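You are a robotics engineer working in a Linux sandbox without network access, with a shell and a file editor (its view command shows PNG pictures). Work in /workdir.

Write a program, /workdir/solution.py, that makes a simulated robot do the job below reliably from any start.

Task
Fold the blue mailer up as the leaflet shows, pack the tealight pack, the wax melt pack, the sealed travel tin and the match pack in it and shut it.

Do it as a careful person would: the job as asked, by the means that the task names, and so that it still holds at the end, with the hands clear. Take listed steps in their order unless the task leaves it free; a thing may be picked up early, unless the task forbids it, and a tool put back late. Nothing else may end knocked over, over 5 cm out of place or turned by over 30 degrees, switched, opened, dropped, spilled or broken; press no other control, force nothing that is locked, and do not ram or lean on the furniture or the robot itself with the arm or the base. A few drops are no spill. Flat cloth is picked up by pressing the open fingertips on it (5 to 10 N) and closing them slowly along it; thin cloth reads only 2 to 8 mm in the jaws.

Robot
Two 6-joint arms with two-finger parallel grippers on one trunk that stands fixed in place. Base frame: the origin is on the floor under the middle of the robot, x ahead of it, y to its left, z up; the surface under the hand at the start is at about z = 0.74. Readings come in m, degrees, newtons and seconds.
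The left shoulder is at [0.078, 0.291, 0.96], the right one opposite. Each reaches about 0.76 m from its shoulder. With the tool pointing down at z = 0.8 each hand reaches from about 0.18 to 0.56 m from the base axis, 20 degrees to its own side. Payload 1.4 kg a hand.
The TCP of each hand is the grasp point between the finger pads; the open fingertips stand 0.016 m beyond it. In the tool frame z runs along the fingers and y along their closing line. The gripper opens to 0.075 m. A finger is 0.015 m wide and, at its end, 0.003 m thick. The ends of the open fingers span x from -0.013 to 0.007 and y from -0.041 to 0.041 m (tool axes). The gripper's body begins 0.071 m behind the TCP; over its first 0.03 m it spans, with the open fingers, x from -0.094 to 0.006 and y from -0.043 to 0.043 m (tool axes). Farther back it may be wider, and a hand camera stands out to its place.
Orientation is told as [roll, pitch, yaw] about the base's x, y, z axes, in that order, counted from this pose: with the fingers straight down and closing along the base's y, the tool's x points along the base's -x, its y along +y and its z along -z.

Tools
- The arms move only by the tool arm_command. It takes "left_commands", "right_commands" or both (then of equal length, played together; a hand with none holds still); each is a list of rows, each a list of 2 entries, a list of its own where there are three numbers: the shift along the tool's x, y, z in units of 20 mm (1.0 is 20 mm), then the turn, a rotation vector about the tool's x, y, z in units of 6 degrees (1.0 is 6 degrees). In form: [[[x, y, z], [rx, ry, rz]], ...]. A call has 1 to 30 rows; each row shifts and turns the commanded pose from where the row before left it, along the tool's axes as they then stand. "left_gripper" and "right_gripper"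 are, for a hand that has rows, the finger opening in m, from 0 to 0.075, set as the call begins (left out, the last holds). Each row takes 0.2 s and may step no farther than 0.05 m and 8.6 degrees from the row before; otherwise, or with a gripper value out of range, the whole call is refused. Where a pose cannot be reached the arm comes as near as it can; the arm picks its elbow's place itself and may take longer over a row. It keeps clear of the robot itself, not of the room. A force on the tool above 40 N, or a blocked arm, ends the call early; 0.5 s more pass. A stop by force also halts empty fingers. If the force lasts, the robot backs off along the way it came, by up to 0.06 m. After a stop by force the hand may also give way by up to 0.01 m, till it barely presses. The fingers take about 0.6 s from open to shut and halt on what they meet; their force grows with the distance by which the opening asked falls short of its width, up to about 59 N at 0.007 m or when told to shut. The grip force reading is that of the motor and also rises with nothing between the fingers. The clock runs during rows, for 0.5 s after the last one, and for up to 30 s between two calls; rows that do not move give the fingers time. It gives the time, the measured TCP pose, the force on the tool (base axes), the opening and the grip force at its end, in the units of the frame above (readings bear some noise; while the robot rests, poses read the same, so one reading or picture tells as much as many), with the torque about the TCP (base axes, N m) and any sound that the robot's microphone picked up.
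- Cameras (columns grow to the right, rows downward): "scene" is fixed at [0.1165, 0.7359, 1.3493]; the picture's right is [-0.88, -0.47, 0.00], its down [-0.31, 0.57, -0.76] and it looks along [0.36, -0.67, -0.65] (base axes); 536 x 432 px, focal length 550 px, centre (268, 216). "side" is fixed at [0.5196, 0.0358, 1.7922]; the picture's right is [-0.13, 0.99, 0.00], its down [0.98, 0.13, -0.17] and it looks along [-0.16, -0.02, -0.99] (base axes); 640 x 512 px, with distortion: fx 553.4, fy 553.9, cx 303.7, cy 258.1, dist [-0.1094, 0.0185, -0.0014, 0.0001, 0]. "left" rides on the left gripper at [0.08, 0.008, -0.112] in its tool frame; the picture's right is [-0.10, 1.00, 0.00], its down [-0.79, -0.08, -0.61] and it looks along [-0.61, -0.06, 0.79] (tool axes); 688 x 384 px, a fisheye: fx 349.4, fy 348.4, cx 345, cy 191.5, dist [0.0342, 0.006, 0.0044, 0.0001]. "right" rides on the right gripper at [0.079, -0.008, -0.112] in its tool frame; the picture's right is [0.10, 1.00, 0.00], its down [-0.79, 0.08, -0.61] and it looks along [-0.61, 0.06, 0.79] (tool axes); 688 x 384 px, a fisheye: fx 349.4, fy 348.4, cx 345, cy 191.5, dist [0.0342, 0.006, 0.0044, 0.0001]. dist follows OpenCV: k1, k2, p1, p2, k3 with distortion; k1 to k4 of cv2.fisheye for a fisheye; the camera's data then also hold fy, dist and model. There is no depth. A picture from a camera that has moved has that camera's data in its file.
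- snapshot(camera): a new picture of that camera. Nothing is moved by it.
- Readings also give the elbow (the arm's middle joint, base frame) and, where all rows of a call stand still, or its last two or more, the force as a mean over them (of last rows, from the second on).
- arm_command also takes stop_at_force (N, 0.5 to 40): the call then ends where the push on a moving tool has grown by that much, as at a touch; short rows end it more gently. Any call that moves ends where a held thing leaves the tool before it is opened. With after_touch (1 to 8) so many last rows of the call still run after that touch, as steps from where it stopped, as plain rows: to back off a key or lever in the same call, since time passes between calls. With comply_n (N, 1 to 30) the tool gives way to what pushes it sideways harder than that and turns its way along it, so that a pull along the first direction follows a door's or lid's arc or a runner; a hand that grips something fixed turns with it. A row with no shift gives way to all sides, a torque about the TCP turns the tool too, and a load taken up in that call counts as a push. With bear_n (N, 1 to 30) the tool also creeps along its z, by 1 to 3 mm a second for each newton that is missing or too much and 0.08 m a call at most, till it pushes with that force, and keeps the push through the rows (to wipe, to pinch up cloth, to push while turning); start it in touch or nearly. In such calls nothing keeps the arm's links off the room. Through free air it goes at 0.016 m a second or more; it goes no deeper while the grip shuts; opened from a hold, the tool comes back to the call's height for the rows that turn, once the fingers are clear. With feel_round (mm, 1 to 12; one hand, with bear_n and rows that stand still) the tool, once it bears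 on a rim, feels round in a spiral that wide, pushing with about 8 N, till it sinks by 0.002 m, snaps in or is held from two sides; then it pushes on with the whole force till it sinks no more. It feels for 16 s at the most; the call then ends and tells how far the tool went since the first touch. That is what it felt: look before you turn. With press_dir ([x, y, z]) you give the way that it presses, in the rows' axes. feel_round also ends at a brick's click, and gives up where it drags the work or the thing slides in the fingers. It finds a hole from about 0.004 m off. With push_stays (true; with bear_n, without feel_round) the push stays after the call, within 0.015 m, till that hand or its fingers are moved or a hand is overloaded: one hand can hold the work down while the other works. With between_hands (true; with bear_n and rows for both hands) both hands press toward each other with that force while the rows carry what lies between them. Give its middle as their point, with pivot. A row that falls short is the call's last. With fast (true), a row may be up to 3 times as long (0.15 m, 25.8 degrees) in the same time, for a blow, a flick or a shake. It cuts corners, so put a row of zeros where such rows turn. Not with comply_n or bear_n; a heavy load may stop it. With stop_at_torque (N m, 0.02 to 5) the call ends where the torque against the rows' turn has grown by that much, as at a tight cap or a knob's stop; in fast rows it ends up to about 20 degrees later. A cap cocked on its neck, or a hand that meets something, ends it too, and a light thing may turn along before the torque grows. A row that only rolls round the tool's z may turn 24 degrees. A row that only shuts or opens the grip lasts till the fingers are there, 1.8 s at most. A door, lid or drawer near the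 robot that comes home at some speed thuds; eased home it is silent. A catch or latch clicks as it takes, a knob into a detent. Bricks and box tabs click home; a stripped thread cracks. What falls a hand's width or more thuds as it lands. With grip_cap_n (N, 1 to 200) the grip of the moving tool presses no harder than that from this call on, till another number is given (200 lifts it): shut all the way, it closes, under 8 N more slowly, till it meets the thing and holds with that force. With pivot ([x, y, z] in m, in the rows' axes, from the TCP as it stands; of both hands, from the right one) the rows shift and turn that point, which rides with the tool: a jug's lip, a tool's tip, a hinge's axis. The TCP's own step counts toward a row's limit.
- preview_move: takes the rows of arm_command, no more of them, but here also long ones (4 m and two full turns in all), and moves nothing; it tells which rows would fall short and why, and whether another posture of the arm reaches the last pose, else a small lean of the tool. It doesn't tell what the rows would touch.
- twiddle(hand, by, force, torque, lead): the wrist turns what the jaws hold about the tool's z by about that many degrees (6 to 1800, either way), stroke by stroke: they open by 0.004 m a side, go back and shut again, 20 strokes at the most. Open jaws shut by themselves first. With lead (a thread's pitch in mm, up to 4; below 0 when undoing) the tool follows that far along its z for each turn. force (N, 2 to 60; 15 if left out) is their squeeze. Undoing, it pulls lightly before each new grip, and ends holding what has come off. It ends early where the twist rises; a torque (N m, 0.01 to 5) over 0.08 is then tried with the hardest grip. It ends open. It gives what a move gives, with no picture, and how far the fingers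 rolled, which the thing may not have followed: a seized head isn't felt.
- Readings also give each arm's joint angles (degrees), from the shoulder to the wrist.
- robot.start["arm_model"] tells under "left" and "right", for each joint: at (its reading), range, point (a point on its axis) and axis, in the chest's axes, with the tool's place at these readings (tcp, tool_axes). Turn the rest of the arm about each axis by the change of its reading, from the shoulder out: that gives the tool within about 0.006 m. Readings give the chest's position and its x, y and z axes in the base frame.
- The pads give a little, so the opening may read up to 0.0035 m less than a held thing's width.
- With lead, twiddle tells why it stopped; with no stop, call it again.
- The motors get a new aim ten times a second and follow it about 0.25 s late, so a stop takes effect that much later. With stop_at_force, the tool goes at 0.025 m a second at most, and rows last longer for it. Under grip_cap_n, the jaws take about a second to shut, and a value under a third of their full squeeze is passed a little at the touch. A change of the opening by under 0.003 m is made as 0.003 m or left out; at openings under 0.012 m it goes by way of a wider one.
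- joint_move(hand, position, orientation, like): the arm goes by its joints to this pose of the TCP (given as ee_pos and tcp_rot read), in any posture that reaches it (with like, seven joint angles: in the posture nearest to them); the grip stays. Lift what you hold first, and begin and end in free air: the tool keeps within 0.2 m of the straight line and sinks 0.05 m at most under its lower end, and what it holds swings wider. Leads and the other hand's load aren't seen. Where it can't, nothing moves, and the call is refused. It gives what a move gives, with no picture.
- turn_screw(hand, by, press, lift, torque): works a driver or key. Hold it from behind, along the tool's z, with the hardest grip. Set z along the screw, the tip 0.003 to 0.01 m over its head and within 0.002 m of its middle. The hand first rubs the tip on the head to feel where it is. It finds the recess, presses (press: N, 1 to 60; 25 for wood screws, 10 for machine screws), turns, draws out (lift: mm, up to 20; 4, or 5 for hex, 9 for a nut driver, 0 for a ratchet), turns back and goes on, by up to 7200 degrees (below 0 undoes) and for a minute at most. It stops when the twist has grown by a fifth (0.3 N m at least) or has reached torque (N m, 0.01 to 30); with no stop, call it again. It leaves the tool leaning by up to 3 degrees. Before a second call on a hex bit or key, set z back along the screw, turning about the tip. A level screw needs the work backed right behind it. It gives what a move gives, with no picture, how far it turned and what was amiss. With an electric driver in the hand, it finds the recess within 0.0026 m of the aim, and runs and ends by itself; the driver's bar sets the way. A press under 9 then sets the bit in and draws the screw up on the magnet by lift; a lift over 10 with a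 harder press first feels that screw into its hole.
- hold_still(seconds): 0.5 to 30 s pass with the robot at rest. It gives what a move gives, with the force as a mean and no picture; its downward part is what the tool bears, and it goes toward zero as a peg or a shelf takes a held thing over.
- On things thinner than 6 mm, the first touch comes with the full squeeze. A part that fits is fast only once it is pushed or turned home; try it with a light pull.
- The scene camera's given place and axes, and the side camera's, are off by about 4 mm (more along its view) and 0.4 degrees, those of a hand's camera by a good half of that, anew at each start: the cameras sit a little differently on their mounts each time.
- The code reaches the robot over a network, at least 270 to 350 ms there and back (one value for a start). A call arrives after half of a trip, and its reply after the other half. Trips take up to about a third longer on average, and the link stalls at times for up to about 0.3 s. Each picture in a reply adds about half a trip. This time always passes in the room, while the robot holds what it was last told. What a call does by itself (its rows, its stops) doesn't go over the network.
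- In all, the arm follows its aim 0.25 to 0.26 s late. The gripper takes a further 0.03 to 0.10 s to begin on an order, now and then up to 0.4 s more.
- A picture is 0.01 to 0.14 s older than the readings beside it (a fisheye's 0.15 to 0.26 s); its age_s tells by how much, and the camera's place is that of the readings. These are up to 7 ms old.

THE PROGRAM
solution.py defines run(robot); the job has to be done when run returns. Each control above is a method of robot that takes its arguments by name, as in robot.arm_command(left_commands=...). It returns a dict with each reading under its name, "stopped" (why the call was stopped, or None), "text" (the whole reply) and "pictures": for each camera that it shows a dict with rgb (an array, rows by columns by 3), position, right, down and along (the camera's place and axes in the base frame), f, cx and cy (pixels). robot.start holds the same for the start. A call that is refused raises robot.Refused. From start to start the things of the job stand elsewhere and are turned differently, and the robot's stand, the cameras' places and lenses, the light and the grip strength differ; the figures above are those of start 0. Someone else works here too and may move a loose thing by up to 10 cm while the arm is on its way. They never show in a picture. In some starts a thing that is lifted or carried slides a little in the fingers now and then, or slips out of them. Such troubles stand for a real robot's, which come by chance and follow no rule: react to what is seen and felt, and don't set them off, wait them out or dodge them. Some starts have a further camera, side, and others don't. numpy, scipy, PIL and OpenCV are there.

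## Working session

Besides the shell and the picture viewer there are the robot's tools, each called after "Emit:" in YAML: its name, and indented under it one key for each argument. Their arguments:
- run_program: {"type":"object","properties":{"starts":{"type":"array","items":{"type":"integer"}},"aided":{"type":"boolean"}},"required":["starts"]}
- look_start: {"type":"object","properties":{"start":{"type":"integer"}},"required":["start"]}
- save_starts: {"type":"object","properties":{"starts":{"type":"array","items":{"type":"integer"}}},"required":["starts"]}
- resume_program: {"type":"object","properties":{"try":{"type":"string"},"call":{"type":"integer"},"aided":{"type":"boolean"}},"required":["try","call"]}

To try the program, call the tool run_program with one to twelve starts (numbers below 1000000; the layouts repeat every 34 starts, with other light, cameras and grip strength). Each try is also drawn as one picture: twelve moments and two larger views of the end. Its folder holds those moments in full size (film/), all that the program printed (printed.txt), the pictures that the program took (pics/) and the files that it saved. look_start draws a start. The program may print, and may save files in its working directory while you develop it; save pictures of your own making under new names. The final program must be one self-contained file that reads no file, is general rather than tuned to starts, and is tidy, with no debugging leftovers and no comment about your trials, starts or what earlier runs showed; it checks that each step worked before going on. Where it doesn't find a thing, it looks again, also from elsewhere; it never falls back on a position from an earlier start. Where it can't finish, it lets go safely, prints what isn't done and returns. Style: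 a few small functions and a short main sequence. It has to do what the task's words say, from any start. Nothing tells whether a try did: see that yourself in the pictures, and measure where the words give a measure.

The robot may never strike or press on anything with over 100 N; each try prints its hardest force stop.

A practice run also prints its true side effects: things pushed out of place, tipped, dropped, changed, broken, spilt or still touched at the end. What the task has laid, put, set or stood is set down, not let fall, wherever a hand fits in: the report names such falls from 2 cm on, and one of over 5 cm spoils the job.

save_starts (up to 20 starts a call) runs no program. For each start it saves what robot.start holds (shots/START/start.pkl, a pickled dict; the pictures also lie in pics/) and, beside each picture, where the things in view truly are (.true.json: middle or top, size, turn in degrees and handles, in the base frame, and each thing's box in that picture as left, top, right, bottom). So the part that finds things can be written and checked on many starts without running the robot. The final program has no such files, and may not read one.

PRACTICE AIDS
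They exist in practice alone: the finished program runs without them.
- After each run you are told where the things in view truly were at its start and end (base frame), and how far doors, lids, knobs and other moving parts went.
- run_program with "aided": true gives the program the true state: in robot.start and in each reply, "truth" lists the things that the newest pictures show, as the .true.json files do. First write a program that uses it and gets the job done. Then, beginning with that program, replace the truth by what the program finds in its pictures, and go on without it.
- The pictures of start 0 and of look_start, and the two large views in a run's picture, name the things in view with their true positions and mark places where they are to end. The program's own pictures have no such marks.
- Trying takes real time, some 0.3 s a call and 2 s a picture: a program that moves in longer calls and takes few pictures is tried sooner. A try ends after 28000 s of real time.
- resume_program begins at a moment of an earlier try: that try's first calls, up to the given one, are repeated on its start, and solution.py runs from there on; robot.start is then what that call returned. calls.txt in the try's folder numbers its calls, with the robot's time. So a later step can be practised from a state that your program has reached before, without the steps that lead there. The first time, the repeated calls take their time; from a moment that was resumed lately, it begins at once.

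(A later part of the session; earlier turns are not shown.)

```bash
cd /workdir; cat src/walls.py src/sides.py src/main.py src/dev.py
```

```text
from turn import *


def crack_lid(job, push):
    """Lifts the flat lid by a finger's friction on the tuck flap's edge, till its crease keeps a slight bend."""
    arc = Arc(job, 'lid', (0, 283, 1), aim(-90, 0, 14), panel='tuck', pad=14, tuck=6)
    edge = np.array([0, 283.0, 0])
    job.work([job.spot(edge + (0, 12, 50), arc.axes, arc.pad)], grip=28, **TRAVEL)
    job.hold((0, 100), aim(-90, -5, -12))
    job.work([job.spot(edge + out * Y, arc.axes, arc.pad, (0, -inward, -down)) for out, inward, down in ((10, 0, 0), (9, 0, 4), (0, 1, 4), (0, push, 3))], step=0.008)
    job.work([arc.spot(a, min(a / 20, 1) * 1.2, push) for a in (6, 12, 18, 24, 30)], step=0.008, wait=1)
    job.work([arc.spot(18, 1, push - 1), arc.spot(8, 0, push / 2), arc.spot(6), arc.spot(6, shift=(0, 25, 10))], step=0.008)
    job.let_go(30)
    job.expect(5, lid=7, tuck=2)
    job.look()


def lid_gapes(job):
    return job.on_panel('tuck', (0, 283, 0))[2] > 10


def push_back_wall(job):
    """Slides the closed fingers in under the lid and pushes the back wall over."""
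    job.hold((0, -10), aim(-90, -5, -38), above=30)
    rod, bend = aim(-90, 0, 45), job.angle('lid')
    job.work([job.spot((0, y, z), rod) for y, z in ((313, 28), (293, 3), (273, 3), (265, 33))], grip=0, step=0.015)
    way = [(10, 'tuck', 271, 10), (30, 'tuck', 271, 15), (50, 'tuck', 268, 18), (62, 'lid', 215, 15), (72, 'lid', 160, 9), (80, 'back', 106, 0)]
    job.work([Arc(job, 'back', (0, y, -2), aim(-90, 0, 50), panel, lid=bend + give, tuck=3).spot(a, 120 / (y - 59)) for a, panel, y, give in way], step=0.015)
    arc = Arc(job, 'back', (0, 106, -2), lambda a: aim(-90, 0, np.interp(a, (100, 150), (50, 35))))
    job.sweep(arc, 80, 135, 3)
    job.sweep(arc, 135, 150, 7)
    job.work([arc.spot(a, max(0, (a - 100) / 10)) for a in (135, 120, 100, 85)] + [job.spot((0, 200, 70), rod)], step=0.015)
    job.let_go(30)
    job.help([job.spot((30, -190, 70), aim(-90, 0, -40))], **TRAVEL)
    job.expect(25, back=80)
    job.expect(8, lid=-5, bearL=-12, bearR=-12)
    job.look(0.006)


def raise_back(job):
    job.sides(*(('L', 1) if np.cos(job.room.sideways[2]) > 0 else ('R', -1)))
    for push in (7, 9, 6, 11):
        if not lid_gapes(job):
            crack_lid(job, push)
    if not lid_gapes(job):
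        raise Failed('the lid does not lift')
    push_back_wall(job)
    if job.angle('back') < 60:
        raise Failed('the back wall does not stand')


def tipped(job, degrees, above=0):
    """A hand that straddles the tuck flap while the mailer is tipped about its back crease."""
    crease = np.array([0, 59.0, 0])
    point = crease + turn(X, -degrees) @ (job.on_panel('tuck', (0, 255, 1)) + above * Z - crease)
    return job.spot(point, turn(X, -degrees * 0.6) @ aim(-90, -40, 0))


def slip_under_front(job, rod):
    """Tips the mailer backward by its lid, lays the closed fingers under the front wall and lowers it onto them."""
    job.help([job.spot((0, 170, 260), aim(-90, -40, 10)), tipped(job, 0, 60)], grip=45, **TRAVEL)
    job.help([tipped(job, a) for a in (0, 10, 20, 30, 38)], step=0.015)
    job.work([job.spot((68, y, z), rod) for y, z in ((-149, 43), (-129, 3), (-104, 3))], grip=0, deg=8)
    job.help([tipped(job, a) for a in (30, 20, 10, 4)] + [tipped(job, 4, 60)], step=0.015)
    job.help([job.spot((-40, 40, 265), aim(-90, -35, 0)), job.spot((-50, 0, 200), aim(-105, -25, -5))], grip=0, **TRAVEL)
    job.expect(8, front=15)
    job.doubt(8, 'back', 'lid')


def raise_front(job):
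    job.sides(job.helper, job.mirror)
    rod = aim(-90, 0, -45)
    slip_under_front(job, rod)
    job.hold((-20, 22), aim(-105, -12, -6), 18, above=90)
    arc = Arc(job, 'front', (68, -105, -2), lambda a: aim(-90, np.interp(a, (20, 80), (0, 16)), np.interp(a, (100, 150), (-45, -42))))
    job.sweep(arc, 10, 130, 5, stride=30)
    job.sweep(arc, 130, 147, 6, 2)
    job.work([arc.spot(a, max(0, (a - 100) / 10)) for a in (135, 120, 100, 85)] + [job.spot((60, -170, 70), rod)], step=0.015)
    job.let_go(90)
    job.expect(25, front=80)
    job.expect(8, fearL=-8, fearR=-8)
    job.look()
    if job.angle('front') < 60:
        raise Failed('the front wall does not stand')


def carry(job, goal):
    """Drags the pinched mailer to a new place."""
    T, _, P = job.holding
    way = route(job, goal)
    moves = [lying(place) @ np.linalg.inv(job.belief.place()) for place in way]
    job.holding = moves[-1] @ T, np.zeros(3), apply(moves[-1], P)
    job.help([raised(move @ T, 8) for move in moves] + [job.holding], step=0.015)
    job.belief.reset('place', way[-1], (0.006, 0.006, 0.05))


def face_robot(job):
    """Turns the mailer so that its front wall is toward the robot."""
    job.rig.move(**{job.worker: PARK[job.worker]}, **TRAVEL)
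    grasps = [((x, -58, 25), aim(-90, out, back)) for x, out, back in ((-30, -20, 0), (-10, -8, 0), (-45, -30, 0), (-45, -30, 10), (0, 0, 0))]
    job.pinch(*next((g for g in grasps if job.rig.hands[job.helper].reaches(job.spot(*g)[0])), grasps[0]))
    carry(job, FACING)
    job.let_go(60, grip=40)
    job.expect(8, front=82)
    job.look()
from walls import *

GRASP = (-50, -58, 25), aim(-90, -30, 0)


def stand_by(job, side):
    s = 1 if side == job.worker else -1
    job.rig.move(**{side: job.spot((170 * s, -40, 110), aim(60 * s, 30 * s, 0))}, **TRAVEL)


def hand_over(job, worker):
    """Sets one hand to work, while the other holds the mailer down by its front wall."""
    if job.holding and job.worker == worker:
        return
    if job.holding:
        job.let_go(70, grip=40)
    job.sides(worker)
    stand_by(job, worker)
    job.pinch(*GRASP)
    job.bear(10)


def fold_ear(job, ear):
    if ear == 'fear':
        arc, start = Arc(job, ear, (132, -72, -5), aim(90, 32, 0)), -25
    else:
        lean = (0, 30, 90), (43, 40, 36), (-10, -30, -20)
        arc, start = Arc(job, ear, (134, 74, -5), lambda a: aim(*(np.interp(a, (10, 60, 100), v) for v in lean)), back=86), -50
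    job.work([arc.spot(start, shift=(45, 0, 50)), arc.spot(start)], grip=0, **TRAVEL)
    job.sweep(arc, start, 145, 2, stride=60)
    job.work([arc.spot(a) for a in (120, 90, 60)] + [arc.spot(60, shift=(45, 0, 50))], step=0.02)
    job.expect(25, **{ear: 78})
    job.look()


def fold_ears(job):
    for worker in (job.worker, job.helper):
        for ear in ('bear', 'fear'):
            for _ in range(2):
                if job.belief.angles()[ear + worker] < 55:
                    hand_over(job, worker)
                    fold_ear(job, ear)
            if job.belief.angles()[ear + worker] < 55:
                raise Failed('an ear does not stay in')


def right_back(job):
    """Stands the back wall upright with a finger behind the lid's crease."""
    def finger(back, x=72, push=0):
        return job.spot(job.on_panel('lid', (x, 127, -1), back=back, lid=-8), aim(90, 55, 0), (4, 28), -push * Y)
    job.work([finger(66, 170), finger(66)], grip=56, **TRAVEL)
    job.work([finger(80), finger(93, push=3)], step=0.008, wait=2)
    job.work([finger(80), finger(66), finger(66, 170)], step=0.015)
    job.expect(3, back=85)
    job.doubt(4, 'lid')


def side_spot(job, x, z, lean, pad=0, force=(0, 0)):
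    return job.spot((x, -15, z), aim(0, lean, np.interp(lean, (0, 30, 45), (-28, -25, 0))), pad, (force[0], 0, force[1]))


def roll_side(job):
    """Lifts a side flap from below, and rolls it over the ears between the open jaws."""
    def under(outer, roll, reach, lean, pad, force):
        return side_spot(job, *job.on_panel('inner', (reach, 0, -2), outer=outer, top=roll, inner=roll)[::2], lean, pad, force)
    job.work([side_spot(job, 265, 50, 45)], grip=0, **TRAVEL)
    job.heel(12)
    job.rig.move(**{job.worker: [side_spot(job, x, 10, 45) for x in (240, 185)]})
    job.bear(16)
    job.work([under(20, 4, 192, 45, 0, (-2, 1.5)), under(40, 7, 192, 45, 0, (-2, 1.5))], step=0.015)
    stages = (55, 10, 194, 42, (-2, 1)), (80, 14, 194, 35, (-2, 0)), (90, 25, 192, 30, (-2, -1)), (90, 37, 190, 28, (-1, -2))
    job.work([under(*stage, 23, force) for *stage, force in stages], grip=46, step=0.015)
    job.work([side_spot(job, *stage, 23, (0, -3)) for stage in ((55, 63, 28), (53, 50, 15), (52, 38, 5), (52, 30, 0))], step=0.008)
    job.work([side_spot(job, 79, 24, 0, 0, (0, -2))], grip=32, step=0.004)
    job.work([side_spot(job, 80, 14, 0, 0, (0, -4))], step=0.006)


def latch_side(job):
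    """Squeezes the double wall shut and pushes it down till its tabs click into the base. Tells whether they did."""
    clicks = job.rig.clicks
    job.work([side_spot(job, 88, 12, 0)], grip=0, wait=4)
    for opening, down in ((7, 18), (7, 26), (8.5, 20)):
        if job.rig.clicks < clicks + 2:
            job.work([side_spot(job, 90, 16, 0)], grip=opening, wait=1)
            job.work([side_spot(job, 90, 12, 0, 0, (0, -down))], step=0.008, wait=1)
    job.work([side_spot(job, 90, 12, 0)], step=0.008)
    job.work([side_spot(job, 90, 12, 0)], grip=35, wait=2)
    job.work([side_spot(job, 90, 80, 0), side_spot(job, 120, 110, 10)])
    return job.rig.clicks >= clicks + 2


def fold_sides(job):
    for worker in (job.worker, job.helper):
        if worker in job.latched:
            continue
        hand_over(job, worker)
        if not job.latched:
            right_back(job)
        roll_side(job)
        if not latch_side(job):
            raise Failed('a side wall does not click home')
        job.latched.add(worker)
        job.expect(1, outer=90, top=80, inner=99, fear=90, bear=90, front=90, back=89)
        job.look()
    job.let_go(70, grip=40)
from lid import *

STEPS = survey, lay_out, raise_back, raise_front, face_robot, fold_ears, fold_sides, pack_items, fold_flaps, shut_lid


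def run(robot):
    job = Job(Rig(robot))
    for k, step in enumerate(STEPS):
        try:
            step(job)
        except (Failed, robot.Refused) as why:
            job.withdraw()
            print('Stopped: %s. Not done: %s.' % (why, ', '.join(s.__name__.replace('_', ' ') for s in STEPS[k:])))
            return
    job.park()
from main import *
import pickle, time, sys, traceback, glob
np.set_printoptions(precision=4, suppress=True, linewidth=200)
SHORT = {'front wall': 'front', 'back wall': 'back', 'lid': 'lid', 'tuck flap': 'tuck'}
for _s, _n in (('L', 'left'), ('R', 'right')):
    for _k, _v in {'front ear': 'fear', 'back ear': 'bear', 'outer wall': 'outer', 'wall top': 'top', 'inner wall': 'inner', 'lid wing': 'wing'}.items():
        SHORT[_n + ' ' + _k] = _v + _s
class DEV:
    n = 0; calls = 0; truth = {}; fresh = {}; seen = {}; job = None; file = None; matched = 0; stop = None; resume = None; start = None
def caller():
    f, o = sys._getframe(1), []
    while f:
        n = f.f_code.co_name
        if n not in ('work', 'help', 'move', 'send', 'play', 'run', 'dev_run', 'go', '<listcomp>', '<lambda>', 'view', 'arm_command', 'snapshot', 'look', 'joint_move', 'odd') and not n.startswith('dev_'):
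            o.append(n)
        f = f.f_back
        if len(o) == 2 or f is None or f.f_code.co_name == 'dev_run': break
    return '/'.join(o[::-1])
def log(*a):
    print('%6.1f c%d' % (DEV.job.rig.last['clock'] if DEV.job else 0, DEV.calls), *a, file=DEV.file, flush=True)
class Spy:
    def __init__(s, robot): s.robot, s.start, s.Refused = robot, robot.start, robot.Refused
    def odd(s, r):
        DEV.calls += 1
        odd = [l for l in r['text'].split('\n') if not l.startswith(('clock', 'left_', 'right_', 'chest', 'stopped')) and 'joints allow' not in l]
        if odd or r['stopped']: log('!!', caller(), r['stopped'] or '', *odd)
        return r
    def arm_command(s, **k): return s.odd(s.robot.arm_command(**k))
    def joint_move(s, **k): log('joint_move'); return s.odd(s.robot.joint_move(**k))
    def hold_still(s, **k): return s.odd(s.robot.hold_still(**k))
    def snapshot(s, camera):
        r = s.robot.snapshot(camera=camera); DEV.n += 1; DEV.calls += 1
        now = {t['name']: t for t in r.get('truth') or []}; DEV.truth.update(now); DEV.fresh.update(now)
        pic, rig = r['pictures'][camera], DEV.job.rig
        hand = next((h for h in rig.hands.values() if h.name == camera), None)
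        p = hand.view(pic)(rig.belief.x) if hand else pic
        pickle.dump(dict(tag=caller(), cam=camera, pic=dict(p, rgb=cv2.imencode('.png', pic['rgb'][..., ::-1], [cv2.IMWRITE_PNG_COMPRESSION, 1])[1]), raw={k: v for k, v in pic.items() if k != 'rgb'},
                         q=hand and hand.bent(camera_pose(pic) @ np.linalg.inv(hand.mount)), truth=r.get('truth'), true={h: H.true() for h, H in rig.hands.items()},
                         w={h: H.reading('grip_width') for h, H in rig.hands.items()}, x=rig.belief.x.copy(), cov=rig.belief.cov.copy(), clock=rig.last['clock']), open('log_%03d.pkl' % DEV.n, 'wb'))
        return r
def true_angles(T): return {SHORT[k[12:]]: t['now'] for k, t in T.items() if k[12:] in SHORT and 'now' in t}
def versus(job, everything=False):
    B, T = job.belief, DEV.fresh; DEV.fresh = {}; A, p = true_angles(T), B.get('place')
    o = 'at %.0f %.0f %.0f' % (p[0] * 1000, p[1] * 1000, np.degrees(p[2]))
    if 'blue mailer' in T:
        m = T['blue mailer']; o += ' err %.0f %.0f %.0f' % (*(p[:2] - m['centre'][:2]) * 1000, (np.degrees(p[2]) - m['yaw'] + 180) % 360 - 180) + (' TILT%s' % m['tilt'] if m['tilt'] > 1 else '')
    for f, v in B.angles().items():
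        t = A.get(f, v)
        if abs(t - v) > 4 or abs(t - DEV.seen.get(f, 0)) > 2.5 or (everything and abs(t) > 2):
            o += ' %s=%.0f(%s)' % (f, v, '%.0f' % t if f in A else '?'); DEV.seen[f] = t
    return o
def wrap(owner, name, after):
    plain = owner[name] if isinstance(owner, dict) else getattr(owner, name)
    def dev_hook(*a, **k):
        t = time.process_time(); r = plain(*a, **k); after(r, time.process_time() - t, *a, **k); return r
    if isinstance(owner, dict): owner[name] = dev_hook
    else: setattr(owner, name, dev_hook)
def dev_update(r, t, B, views, *a):
    DEV.matched = r
    if caller().split('/')[-1] in ('calibrate', 'seek_mailer'): log('#%d' % DEV.n, caller(), 'n%d ag%.2f' % (r, B.agreement(views)), versus(DEV.job))
def dev_look(r, t, job, *a, **k): log('#%d LOOK' % DEV.n, caller(), 'n%d ag%.2f' % (DEV.matched, job.belief.agreement(r)), versus(job), '%.1fs' % t)
def dev_move(r, t, rig, **k):
    job, o = DEV.job, ''
    for h in 'LR':
        if h in k:
            p, F = job.feel(h); g = k[h][-1] if isinstance(k[h], list) else k[h]; g = g[0] if isinstance(g, tuple) else g
            e = np.linalg.inv(job.frame())[:3, :3] @ (apply(rig.hands[h].true(), TIP) - apply(g, TIP)) * 1000
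            o += ' | %s %.0f %.0f %.0f e %.0f %.0f %.0f F %.1f %.1f %.1f w%.1f' % (h, *p, *e, *F, rig.hands[h].opening())
    log(' ', caller(), o)
def dev_note(r, t, job, views, names, *a):
    o = ''
    for n in names:
        T = DEV.fresh.get(n); p = job.items.get(n)
        o += ' | %s ' % n[:6] + ('%.0f %.0f %.0f' % (p[0] * 1000, p[1] * 1000, np.degrees(p[2])) if n in r else 'unseen')
        if T: o += ' err %.0f %.0f %.0f' % (*(p[:2] - T['centre'][:2]) * 1000, (np.degrees(p[2]) - T['yaw'] + 90) % 180 - 90) if n in r else ' (in view at %s)' % T['centre']
    DEV.fresh = {}; log('#%d ITEM' % DEV.n, caller(), o)
def dev_felt(r, t, arc, near): log('    felt %s %.0f>%.1f T%.1f' % (arc.crease, near, *r))
wrap(Belief, 'update', dev_update); wrap(Job, 'look', dev_look); wrap(Rig, 'move', dev_move); wrap(globals(), 'note_items', dev_note); wrap(Arc, 'felt', dev_felt)
def peek(job, tag='', cams=('scene', 'left', 'right')):
    for c in cams: job.rig.view(c)
    o = versus(job, True); log('#%d PEEK' % DEV.n, tag, o); return o
def save_state(job, k):
    rig = job.rig
    pickle.dump(dict(k=k, clock=rig.last['clock'], calls=DEV.calls, x=rig.belief.x, cov=rig.belief.cov, fixed=rig.fixed, job={a: b for a, b in job.__dict__.items() if a not in ('rig', 'belief', 'room')}, room=job.room and job.room.__dict__,
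                     ee=rig.last['left_ee_pos'] + rig.last['right_ee_pos'] if isinstance(rig.last['left_ee_pos'], list) else list(rig.last['left_ee_pos']) + list(rig.last['right_ee_pos']),
                     H={h: (H.cmd, H.mount, H.shift, H.kin.__dict__) for h, H in rig.hands.items()}), open('state_%s_c%d.pkl' % (k, DEV.calls), 'wb'))
def load_state(robot):
    ee = np.r_[robot.start['left_ee_pos'], robot.start['right_ee_pos']]
    S = min((pickle.load(open(f, 'rb')) for f in glob.glob('/workdir/runs/%s*/state_*_c*.pkl' % (DEV.resume or ''))), key=lambda S: abs(S['clock'] - robot.start['clock']) * 0.002 + abs(ee - S['ee']).sum())
    rig = Rig.__new__(Rig); rig.robot, rig.last, rig.belief, rig.fixed, rig.clicks, rig.hands = robot, robot.start, Belief(), S['fixed'], 0, {}
    rig.belief.x, rig.belief.cov = S['x'], S['cov']
    for h, (cmd, mount, shift, kin) in S['H'].items():
        H = rig.hands[h] = Hand.__new__(Hand); H.rig, H.name, H.cmd, H.mount, H.shift = rig, NAME[h], cmd, mount, shift
        H.kin = Kin.__new__(Kin); H.kin.__dict__.update(kin)
    job = Job(rig); job.__dict__.update(S['job']); job.room = Room.__new__(Room); job.room.__dict__.update(S['room']); DEV.calls = S['calls']
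    print('resumed before', S['k'], 'clock', S['clock'], robot.start['clock'], 'ee off %.4f' % abs(ee - S['ee']).max())
    return job, [s.__name__ for s in STEPS].index(S['k'])
def dev_run(robot):
    DEV.file = open('log.txt', 'w'); robot = Spy(robot)
    job, first = load_state(robot) if robot.start['clock'] > 1 else (Job(Rig(robot)), 0)
    DEV.job = job
    for step in STEPS[first:]:
        if step.__name__ != 'survey': save_state(job, step.__name__)
        log('=====', step.__name__)
        try:
            step(job)
        except (Failed, robot.Refused) as why:
            log('FAILED', why); print('FAILED in', step.__name__, 'at', job.rig.last['clock'], why); print(peek(job, 'failed')); return
        except Exception:
            print(traceback.format_exc()[-900:]); log(traceback.format_exc()); return
        if step.__name__ == DEV.stop: break
    if step is not STEPS[-1]: save_state(job, STEPS[STEPS.index(step) + 1].__name__)
    else: save_state(job, 'end')
    print('END', job.rig.last['clock'], peek(job, 'end'))
    if step is STEPS[-1]: job.park()
run = dev_run
```

```bash
cd /workdir; cat src/items.py src/turn.py
```

```text
from fold import *

SIDE = {'tealight pack': 'L', 'wax melt pack': 'L', TIN: 'R', 'match pack': 'R'}
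LOOKOUTS = (0.29, 0.28, 2), (0.45, 0.27, -5), (0.33, 0.42, 4), (0.26, 0.16, 14), (0.5, 0.4, -14), (0.42, 0.1, -10)
SOFT_GRIP = 12


def note_items(job, views, names, limit=0.04):
    """Notes where those of the items lie that show clearly. Gives their names."""
    pics, seen = [view(job.belief.x) for _, view in views], []
    for name in names:
        fits = [fit for pic in pics for fit in find_item(pic, name, job.items.get(name))]
        if fits and min(fit[0] for fit in fits) < limit:
            job.items[name] = min(fits, key=lambda fit: fit[0])[1]
            seen.append(name)
    return seen


def seek_items(job, names):
    """Looks for the items from one lookout after another."""
    missing = list(names)
    for x, y, pitch in LOOKOUTS:
        sides = sorted({SIDE[name] for name in missing})
        job.rig.move(**{s: pose([x, -SIGN[s] * y, 0.93], turn(Y, pitch) @ DOWN) for s in sides}, grip={s: 75 for s in sides}, **TRAVEL)
        for side in sides:
            seen = note_items(job, [job.rig.view(NAME[side])], [name for name in missing if SIDE[name] == side])
            missing = [name for name in missing if name not in seen]
        if not missing:
            return
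    seen = note_items(job, [job.rig.view(camera) for camera in (*job.rig.fixed, 'left', 'right')], missing, 0.07)
    if len(seen) < len(missing):
        raise Failed('the %s is nowhere to be seen' % next(name for name in missing if name not in seen))


def grasp_of(job, name, place, upright=False):
    """The plainest pose, with the width between the jaws, in which a hand can close round an item; or None."""
    side, (length, width, _) = SIDE[name], ITEMS[name]
    skews = (0, 30, -30, 60, -60, 90) if name == TIN else (0,) if upright else (0, 15, -15, 28, -28) + (90, 75, 105) * (length < 60)
    leans = [(0, 0)] if upright else [(a, b) for a in (0, -12, 12, -24, 24, -36, -45) for b in (0, -9, 9)]
    options = [(skew, *lean) for skew in skews for lean in leans]
    for skew, lean, tilt in sorted(options, key=lambda o: abs(o[1]) + 3 * abs(o[2]) + (name != TIN) * 1.5 * min(abs(o[0]), 10 + abs(o[0] - 90))):
        spin = (SIGN[side] * np.degrees(place[2] * (name != TIN)) + 30 * (name == TIN) + skew + 60) % 180 - 60
        R = turn(Z, SIGN[side] * spin) @ turn(Y, lean) @ turn(X, tilt) @ DOWN
        T = pose(np.array([*place[:2], TABLE + 0.011 + 0.0004 * abs(tilt)]) - 0.008 * R[:, 2], R)
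        if all(job.rig.hands[side].reaches(pose(-back * R[:, 2]) @ T) for back in (0, 0.07)):
            return T, length if skew > 60 else width / np.cos(np.radians(skew * (name != TIN)))


def come_over(job, name, upright):
    """Brings a hand over an item till its camera shows it lying under the jaws. Gives the grasp."""
    side = SIDE[name]
    for _ in range(6):
        before = job.items[name]
        grasp = grasp_of(job, name, before, upright)
        if grasp is None:
            return None
        job.rig.move(**{side: grasp[0] @ pose(-0.07 * Z)}, grip={side: 75}, **TRAVEL)
        if not note_items(job, [job.rig.view(NAME[side])], [name], 0.05):
            seek_items(job, [name])
        elif np.linalg.norm(job.items[name][:2] - before[:2]) < 0.02:
            return grasp_of(job, name, job.items[name], upright)
    raise Failed('the %s does not come into view under the hand' % name)


def pick(job, name, upright=False):
    """Takes an item with a light grip. Gives its pose in the hand, or None if it is not held."""
    side, grasp = SIDE[name], come_over(job, name, upright)
    if grasp is None:
        return None
    T, width = grasp
    job.rig.move(**{side: [T @ pose(-0.03 * Z), T]}, grip={side: min(75, width + 26)}, step=0.015, wait=1)
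    job.rig.move(**{side: T}, grip={side: 0}, grip_cap_n=SOFT_GRIP, wait=7)
    held = np.linalg.inv(job.rig.hands[side].true()) @ lying(job.items[name])
    held[1, 3] = -0.0105 * held[1, 2]
    if holds(job, name):
        return held
    job.rig.move(**{side: T}, grip={side: 75}, grip_cap_n=200, wait=2)
    job.rig.move(**{side: T @ pose(-0.07 * Z)})


def holds(job, name):
    return ITEMS[name][1] - 6 < job.rig.hands[SIDE[name]].opening() < 62


def set_down(job, name, T):
    """Lowers the held item till it stands, and opens the jaws a little."""
    side = SIDE[name]
    job.rig.move(**{side: [raised(T, 8), (T, -2.5 * Z, T[:3, 3])]}, step=0.008, wait=1)
    job.rig.move(**{side: T}, grip={side: min(75, max(job.rig.hands[side].opening(), ITEMS[name][1] - 2) + 9)}, grip_cap_n=200, wait=3)


def footprint(name, place):
    return apply(lying(place), item_points(name))[::2, :2]


def gap(points, others):
    return np.linalg.norm(points[:, None] - others[None], axis=2).min()


def free_spots(job, name, busy):
    """Places for an item, clear of the busy points and of the other items, the handiest first."""
    room, side = job.room, -SIGN[SIDE[name]]
    edge = room.left if side > 0 else room.right
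    others = np.vstack([footprint(other, place) for other, place in job.items.items() if other != name])
    spots = [np.array([x, edge - side * inward, yaw]) for x in np.arange(max(0.27, room.near + 0.045), 0.6, 0.02)
             for inward in np.arange(0, 0.16, 0.02) for yaw in (0, 0.5, -0.5, 1.0, -1.0, 1.57)]
    for spot in sorted(spots, key=lambda p: np.hypot(p[0] - 0.43, p[1] - side * 0.33) + 0.02 * abs(p[2])):
        outline = footprint(name, spot)
        if gap(outline, others) > 0.035 and not in_the_way(outline, busy) and grasp_of(job, name, spot, True):
            yield spot


def in_the_way(outline, busy):
    return (np.linalg.norm(outline[:, None] - busy[None, :, :2], axis=2) < busy[:, 2]).any()


def put_aside(job, name, busy):
    """Moves an item to a free spot on its side of the table."""
    side = SIDE[name]
    if next(free_spots(job, name, busy), None) is None:
        return
    held = pick(job, name)
    if held is None:
        return
    hand = job.rig.hands[side]
    start = hand.true()
    goals = (lying(spot + [0, 0, half]) @ np.linalg.inv(held) for spot in free_spots(job, name, busy) for half in (0, np.pi))
    goal = next((T for T in goals if -60 < spin_of(side, T) < 120 and hand.reaches(T) and hand.reaches(raised(T, 30))), start)
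    job.rig.move(**{side: [raised(start, 30), raised(goal, 30)]}, step=0.02, deg=7)
    if holds(job, name):
        job.items[name] = place_of(goal @ held)
        set_down(job, name, goal)
    job.rig.move(**{side: goal @ pose(-0.07 * Z)}, grip_cap_n=200)
    job.rig.send({}, grip={side: 75}, wait=2)
    if not note_items(job, [job.rig.view(NAME[side])], [name], 0.05):
        seek_items(job, [name])


def spin_of(side, T):
    """How far a hand's camera is turned from the robot toward that hand's own side."""
    return SIGN[side] * np.degrees(np.arctan2(-T[0, 1], T[1, 1]))


def place_of(T):
    return np.array([T[0, 3], T[1, 3], np.arctan2(T[1, 0], T[0, 0])])


def clear_table(job, busy):
    """Puts aside the items that lie in the way; busy holds discs (x, y, radius)."""
    for _ in range(3):
        for name in sorted(ITEMS, key=lambda name: -abs(job.items[name][1])):
            if in_the_way(footprint(name, job.items[name]), busy):
                put_aside(job, name, busy)
                job.rig.move(**{SIDE[name]: PARK[SIDE[name]]}, **TRAVEL)
from items import *

SHOULDER = {'L': np.array([0.078, 0.291, TABLE]), 'R': np.array([0.078, -0.291, TABLE])}
POSTURES = (0, 0.06, 0.87, 0, 0, 0), (0.06, 0, 0.84, 30, -15, -20), (-0.03, 0.12, 0.83, 40, 0, 20), \
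    (0.03, 0.02, 0.85, 10, -25, 60), (-0.04, 0, 0.86, 0, 5, 90), (0.05, 0.12, 0.82, 15, -10, 40)
FACING = np.array([0.42, 0, -np.pi / 2])
EAR_FRONT, EAR_BACK, TUCK_SIDE, NOTCH = ((150, -64), (1, -1)), ((150, 64), (1, 1)), ((84, 231), (4, 3)), ((0, -111), (0, -1))


class Room:
    """Where there is room to work, judged from how the things lie at the start."""

    def __init__(self, place, items):
        rim, spots = apply(lying(place), RIM_POINT), np.array(list(items.values()))
        self.near, self.far = min(rim[:, 0].min(), spots[:, 0].min() - 0.02), rim[:, 0].max() + 0.008
        self.left, self.right = max(0.305, spots[:, 1].max()), min(-0.305, spots[:, 1].min())
        lid_left = np.cos(place[2]) > 0
        self.sideways = np.array([min(0.39, self.far - 0.219), -0.06 if lid_left else 0.06, np.radians(-8 if lid_left else -172)])


def seek_mailer(job):
    for x, y in ((0.28, 0.33), (0.25, 0.15), (0.3, 0.45)):
        job.rig.move(**{s: pose([x, -SIGN[s] * y, 0.95], turn(Z, SIGN[s] * 100 * y) @ DOWN) for s in 'LR'}, grip=dict(L=75, R=75), **TRAVEL)
        views = [job.rig.view(camera) for camera in (*job.rig.fixed, 'left', 'right')]
        place = find_mailer([view(job.belief.x) for _, view in views], {})
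        if place is not None:
            job.belief.reset('place', place, (0.015, 0.015, 0.06))
            job.belief.update(views[:-2])
            return
    raise Failed('the mailer is nowhere to be seen')


def calibrate(job, side):
    """Learns an arm's errors from pictures of the flat blank."""
    hand, s = job.rig.hands[side], -SIGN[side]
    x, y, _ = job.belief.get('place')
    for dx, dy, z, lean, pitch, spin in POSTURES:
        T = pose([np.clip(x, 0.38, 0.45) + dx, np.clip(y, -0.07, 0.07) + s * dy, z], turn(X, -s * lean) @ turn(Y, pitch) @ turn(Z, -s * spin) @ DOWN)
        if hand.reaches(T):
            job.rig.move(**{side: T}, wait=1, **TRAVEL)
            pic = job.rig.robot.snapshot(camera=hand.name)['pictures'][hand.name]
            shift = None if hand.shift.any() else hand.tip_shift(pic)
            hand.shift = hand.shift if shift is None else shift
            job.belief.update([(hand.name, hand.view(pic))], (24, 12, 6, 3, 2))
    job.rig.move(**{side: PARK[side]}, **TRAVEL)


def survey(job):
    seek_mailer(job)
    for side in 'LR':
        calibrate(job, side)
    seek_items(job, ITEMS)
    job.room = Room(job.belief.get('place'), job.items)


def route(job, goal):
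    """Places on the mailer's way to goal that keep it off the leaflet's stand."""
    start = job.belief.get('place')
    change = goal - start
    change[2] = (change[2] + np.pi) % (2 * np.pi) - np.pi
    rim = carried(frames_of(np.eye(4), job.belief.angles())[RIM_PANEL], RIM_POINT)
    way = [start + s * change for s in np.linspace(0, 1, 2 + int(max(abs(change / (0.015, 0.015, 0.08)))))]
    return [start] + [place - X * max(0, apply(lying(place), rim[rim[:, 2] < 0.06])[:, 0].max() - job.room.far) for place in way[1:]]


def work_space(job, turning=False):
    """Discs (x, y, radius) that the mailer and the fingers will sweep."""
    room = job.room
    discs = [(*FACING[:2], 0.2)] + [(FACING[0] + dx, dy, 0.06) for dx in (-0.03, 0.03) for dy in (-0.21, 0.21)]
    if turning:
        way = route(job, room.sideways)
        discs += [(*p[:2], 0.008) for place in way[1:] for p in apply(lying(place), RIM_POINT[::2])]
        discs += [(*place[:2], 0.19) for place in way] + [(*apply(lying(room.sideways), (0, 0.27, 0))[:2], 0.06)]
        discs += [(*(room.sideways + s * (FACING - room.sideways))[:2], 0.235) for s in (0, 0.3, 0.6)]
    return np.array(discs)


def finger_at(side, P):
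    """A hand with its closed fingertips at P, leant as the reach asks."""
    out = (P - SHOULDER[side]) * (1, 1, 0)
    R = turn(np.cross(Z, out), -np.interp(np.linalg.norm(out), (0.4, 0.62), (0, 40))) @ turn(Z, SIGN[side] * 80) @ DOWN
    return pose(P - R @ TIP, R)


def nook_pairs(place):
    """Pairs of opposite inside corners of the blank, as (point, way out) for the left and the right hand."""
    for first, second in ((EAR_FRONT, EAR_BACK), (EAR_FRONT, TUCK_SIDE), (NOTCH, TUCK_SIDE)):
        for s in (1, -1):
            pair = [(np.array([side * x, y, 0]) / 1000, unit([side * u, v, 0])) for side, ((x, y), (u, v)) in ((s, first), (-s, second))]
            yield dict(zip('RL', sorted(pair, key=lambda nook: apply(lying(place), nook[0])[1])))


def leads(job, nooks, way):
    """How many places of the way the fingertips can lead the blank through in these corners."""
    for k, place in enumerate(way):
        tips = {side: apply(lying(place), nooks[side][0]) for side in 'LR'}
        if tips['L'][1] < tips['R'][1] + 0.08 or not all(
                P[0] > job.room.near + 0.005 and job.rig.hands[side].reaches(finger_at(side, P)) for side, P in tips.items()):
            return k
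    return len(way)


def lead_blank(job, nooks, goal):
    """Sets a fingertip in each of two corners of the blank and leads it over the table toward goal."""
    def tips(place, out=0.0, up=0.0):
        return {side: apply(lying(place), point + out * way_out + up * Z) for side, (point, way_out) in nooks.items()}

    def spots(place, out=0.0, up=0.0, squeeze=0.0, down=0.0, coming=None):
        at = tips(place, out, up)
        drag = {side: 0 if coming is None else 0.6 * down * unit(P - tips(coming)[side]) for side, P in at.items()}
        return {side: (finger_at(side, P), squeeze * unit(at[OTHER[side]] - P) - down * Z + drag[side], P) for side, P in at.items()}

    def go(stages, **options):
        job.rig.move(**{side: [stage[side] for stage in stages] for side in 'LR'}, **options)
    before = job.belief.get('place')
    go([spots(before, 0.014, 0.06)], grip=dict(L=0, R=0), **TRAVEL)
    job.look(0.006)
    way = route(job, goal)
    way = way[:leads(job, nooks, way)]
    if len(way) > 1:
        go([spots(way[0], 0.014, 0.02), spots(way[0], 0.014), spots(way[0], 0.012, 0, 0, 4), spots(way[0], 0, 0, 3.5, 4)], step=0.01)
        for k in range(0, len(way) - 1, 4):
            end = way[k:k + 5][-1]
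            go([spots(place, 0, 0, 3, 3.5, coming) for coming, place in zip(way[k:], way[k + 1:k + 5])], step=0.01)
            if max(np.linalg.norm(apply(job.rig.hands[side].true(), TIP) - P) for side, P in tips(end).items()) > 0.03:
                break
        go([spots(end, 0.003, 0, 0, 2), spots(end, 0.012, 0.006), spots(end, 0.014, 0.06)], step=0.015)
        job.belief.reset('place', end, (0.008, 0.008, 0.06))
        job.look()


def turn_blank(job):
    """Lays the flat blank with its lid to one side, where both hands can get at its walls."""
    goal = job.room.sideways
    for _ in range(9):
        way = route(job, goal)
        if (abs(way[-1] - way[0]) < (0.014, 0.02, 0.1)).all():
            return
        lead_blank(job, max(nook_pairs(way[0]), key=lambda nooks: leads(job, nooks, way)), goal)
    raise Failed('the blank does not turn')


def lay_out(job):
    clear_table(job, work_space(job, True))
    turn_blank(job)
```

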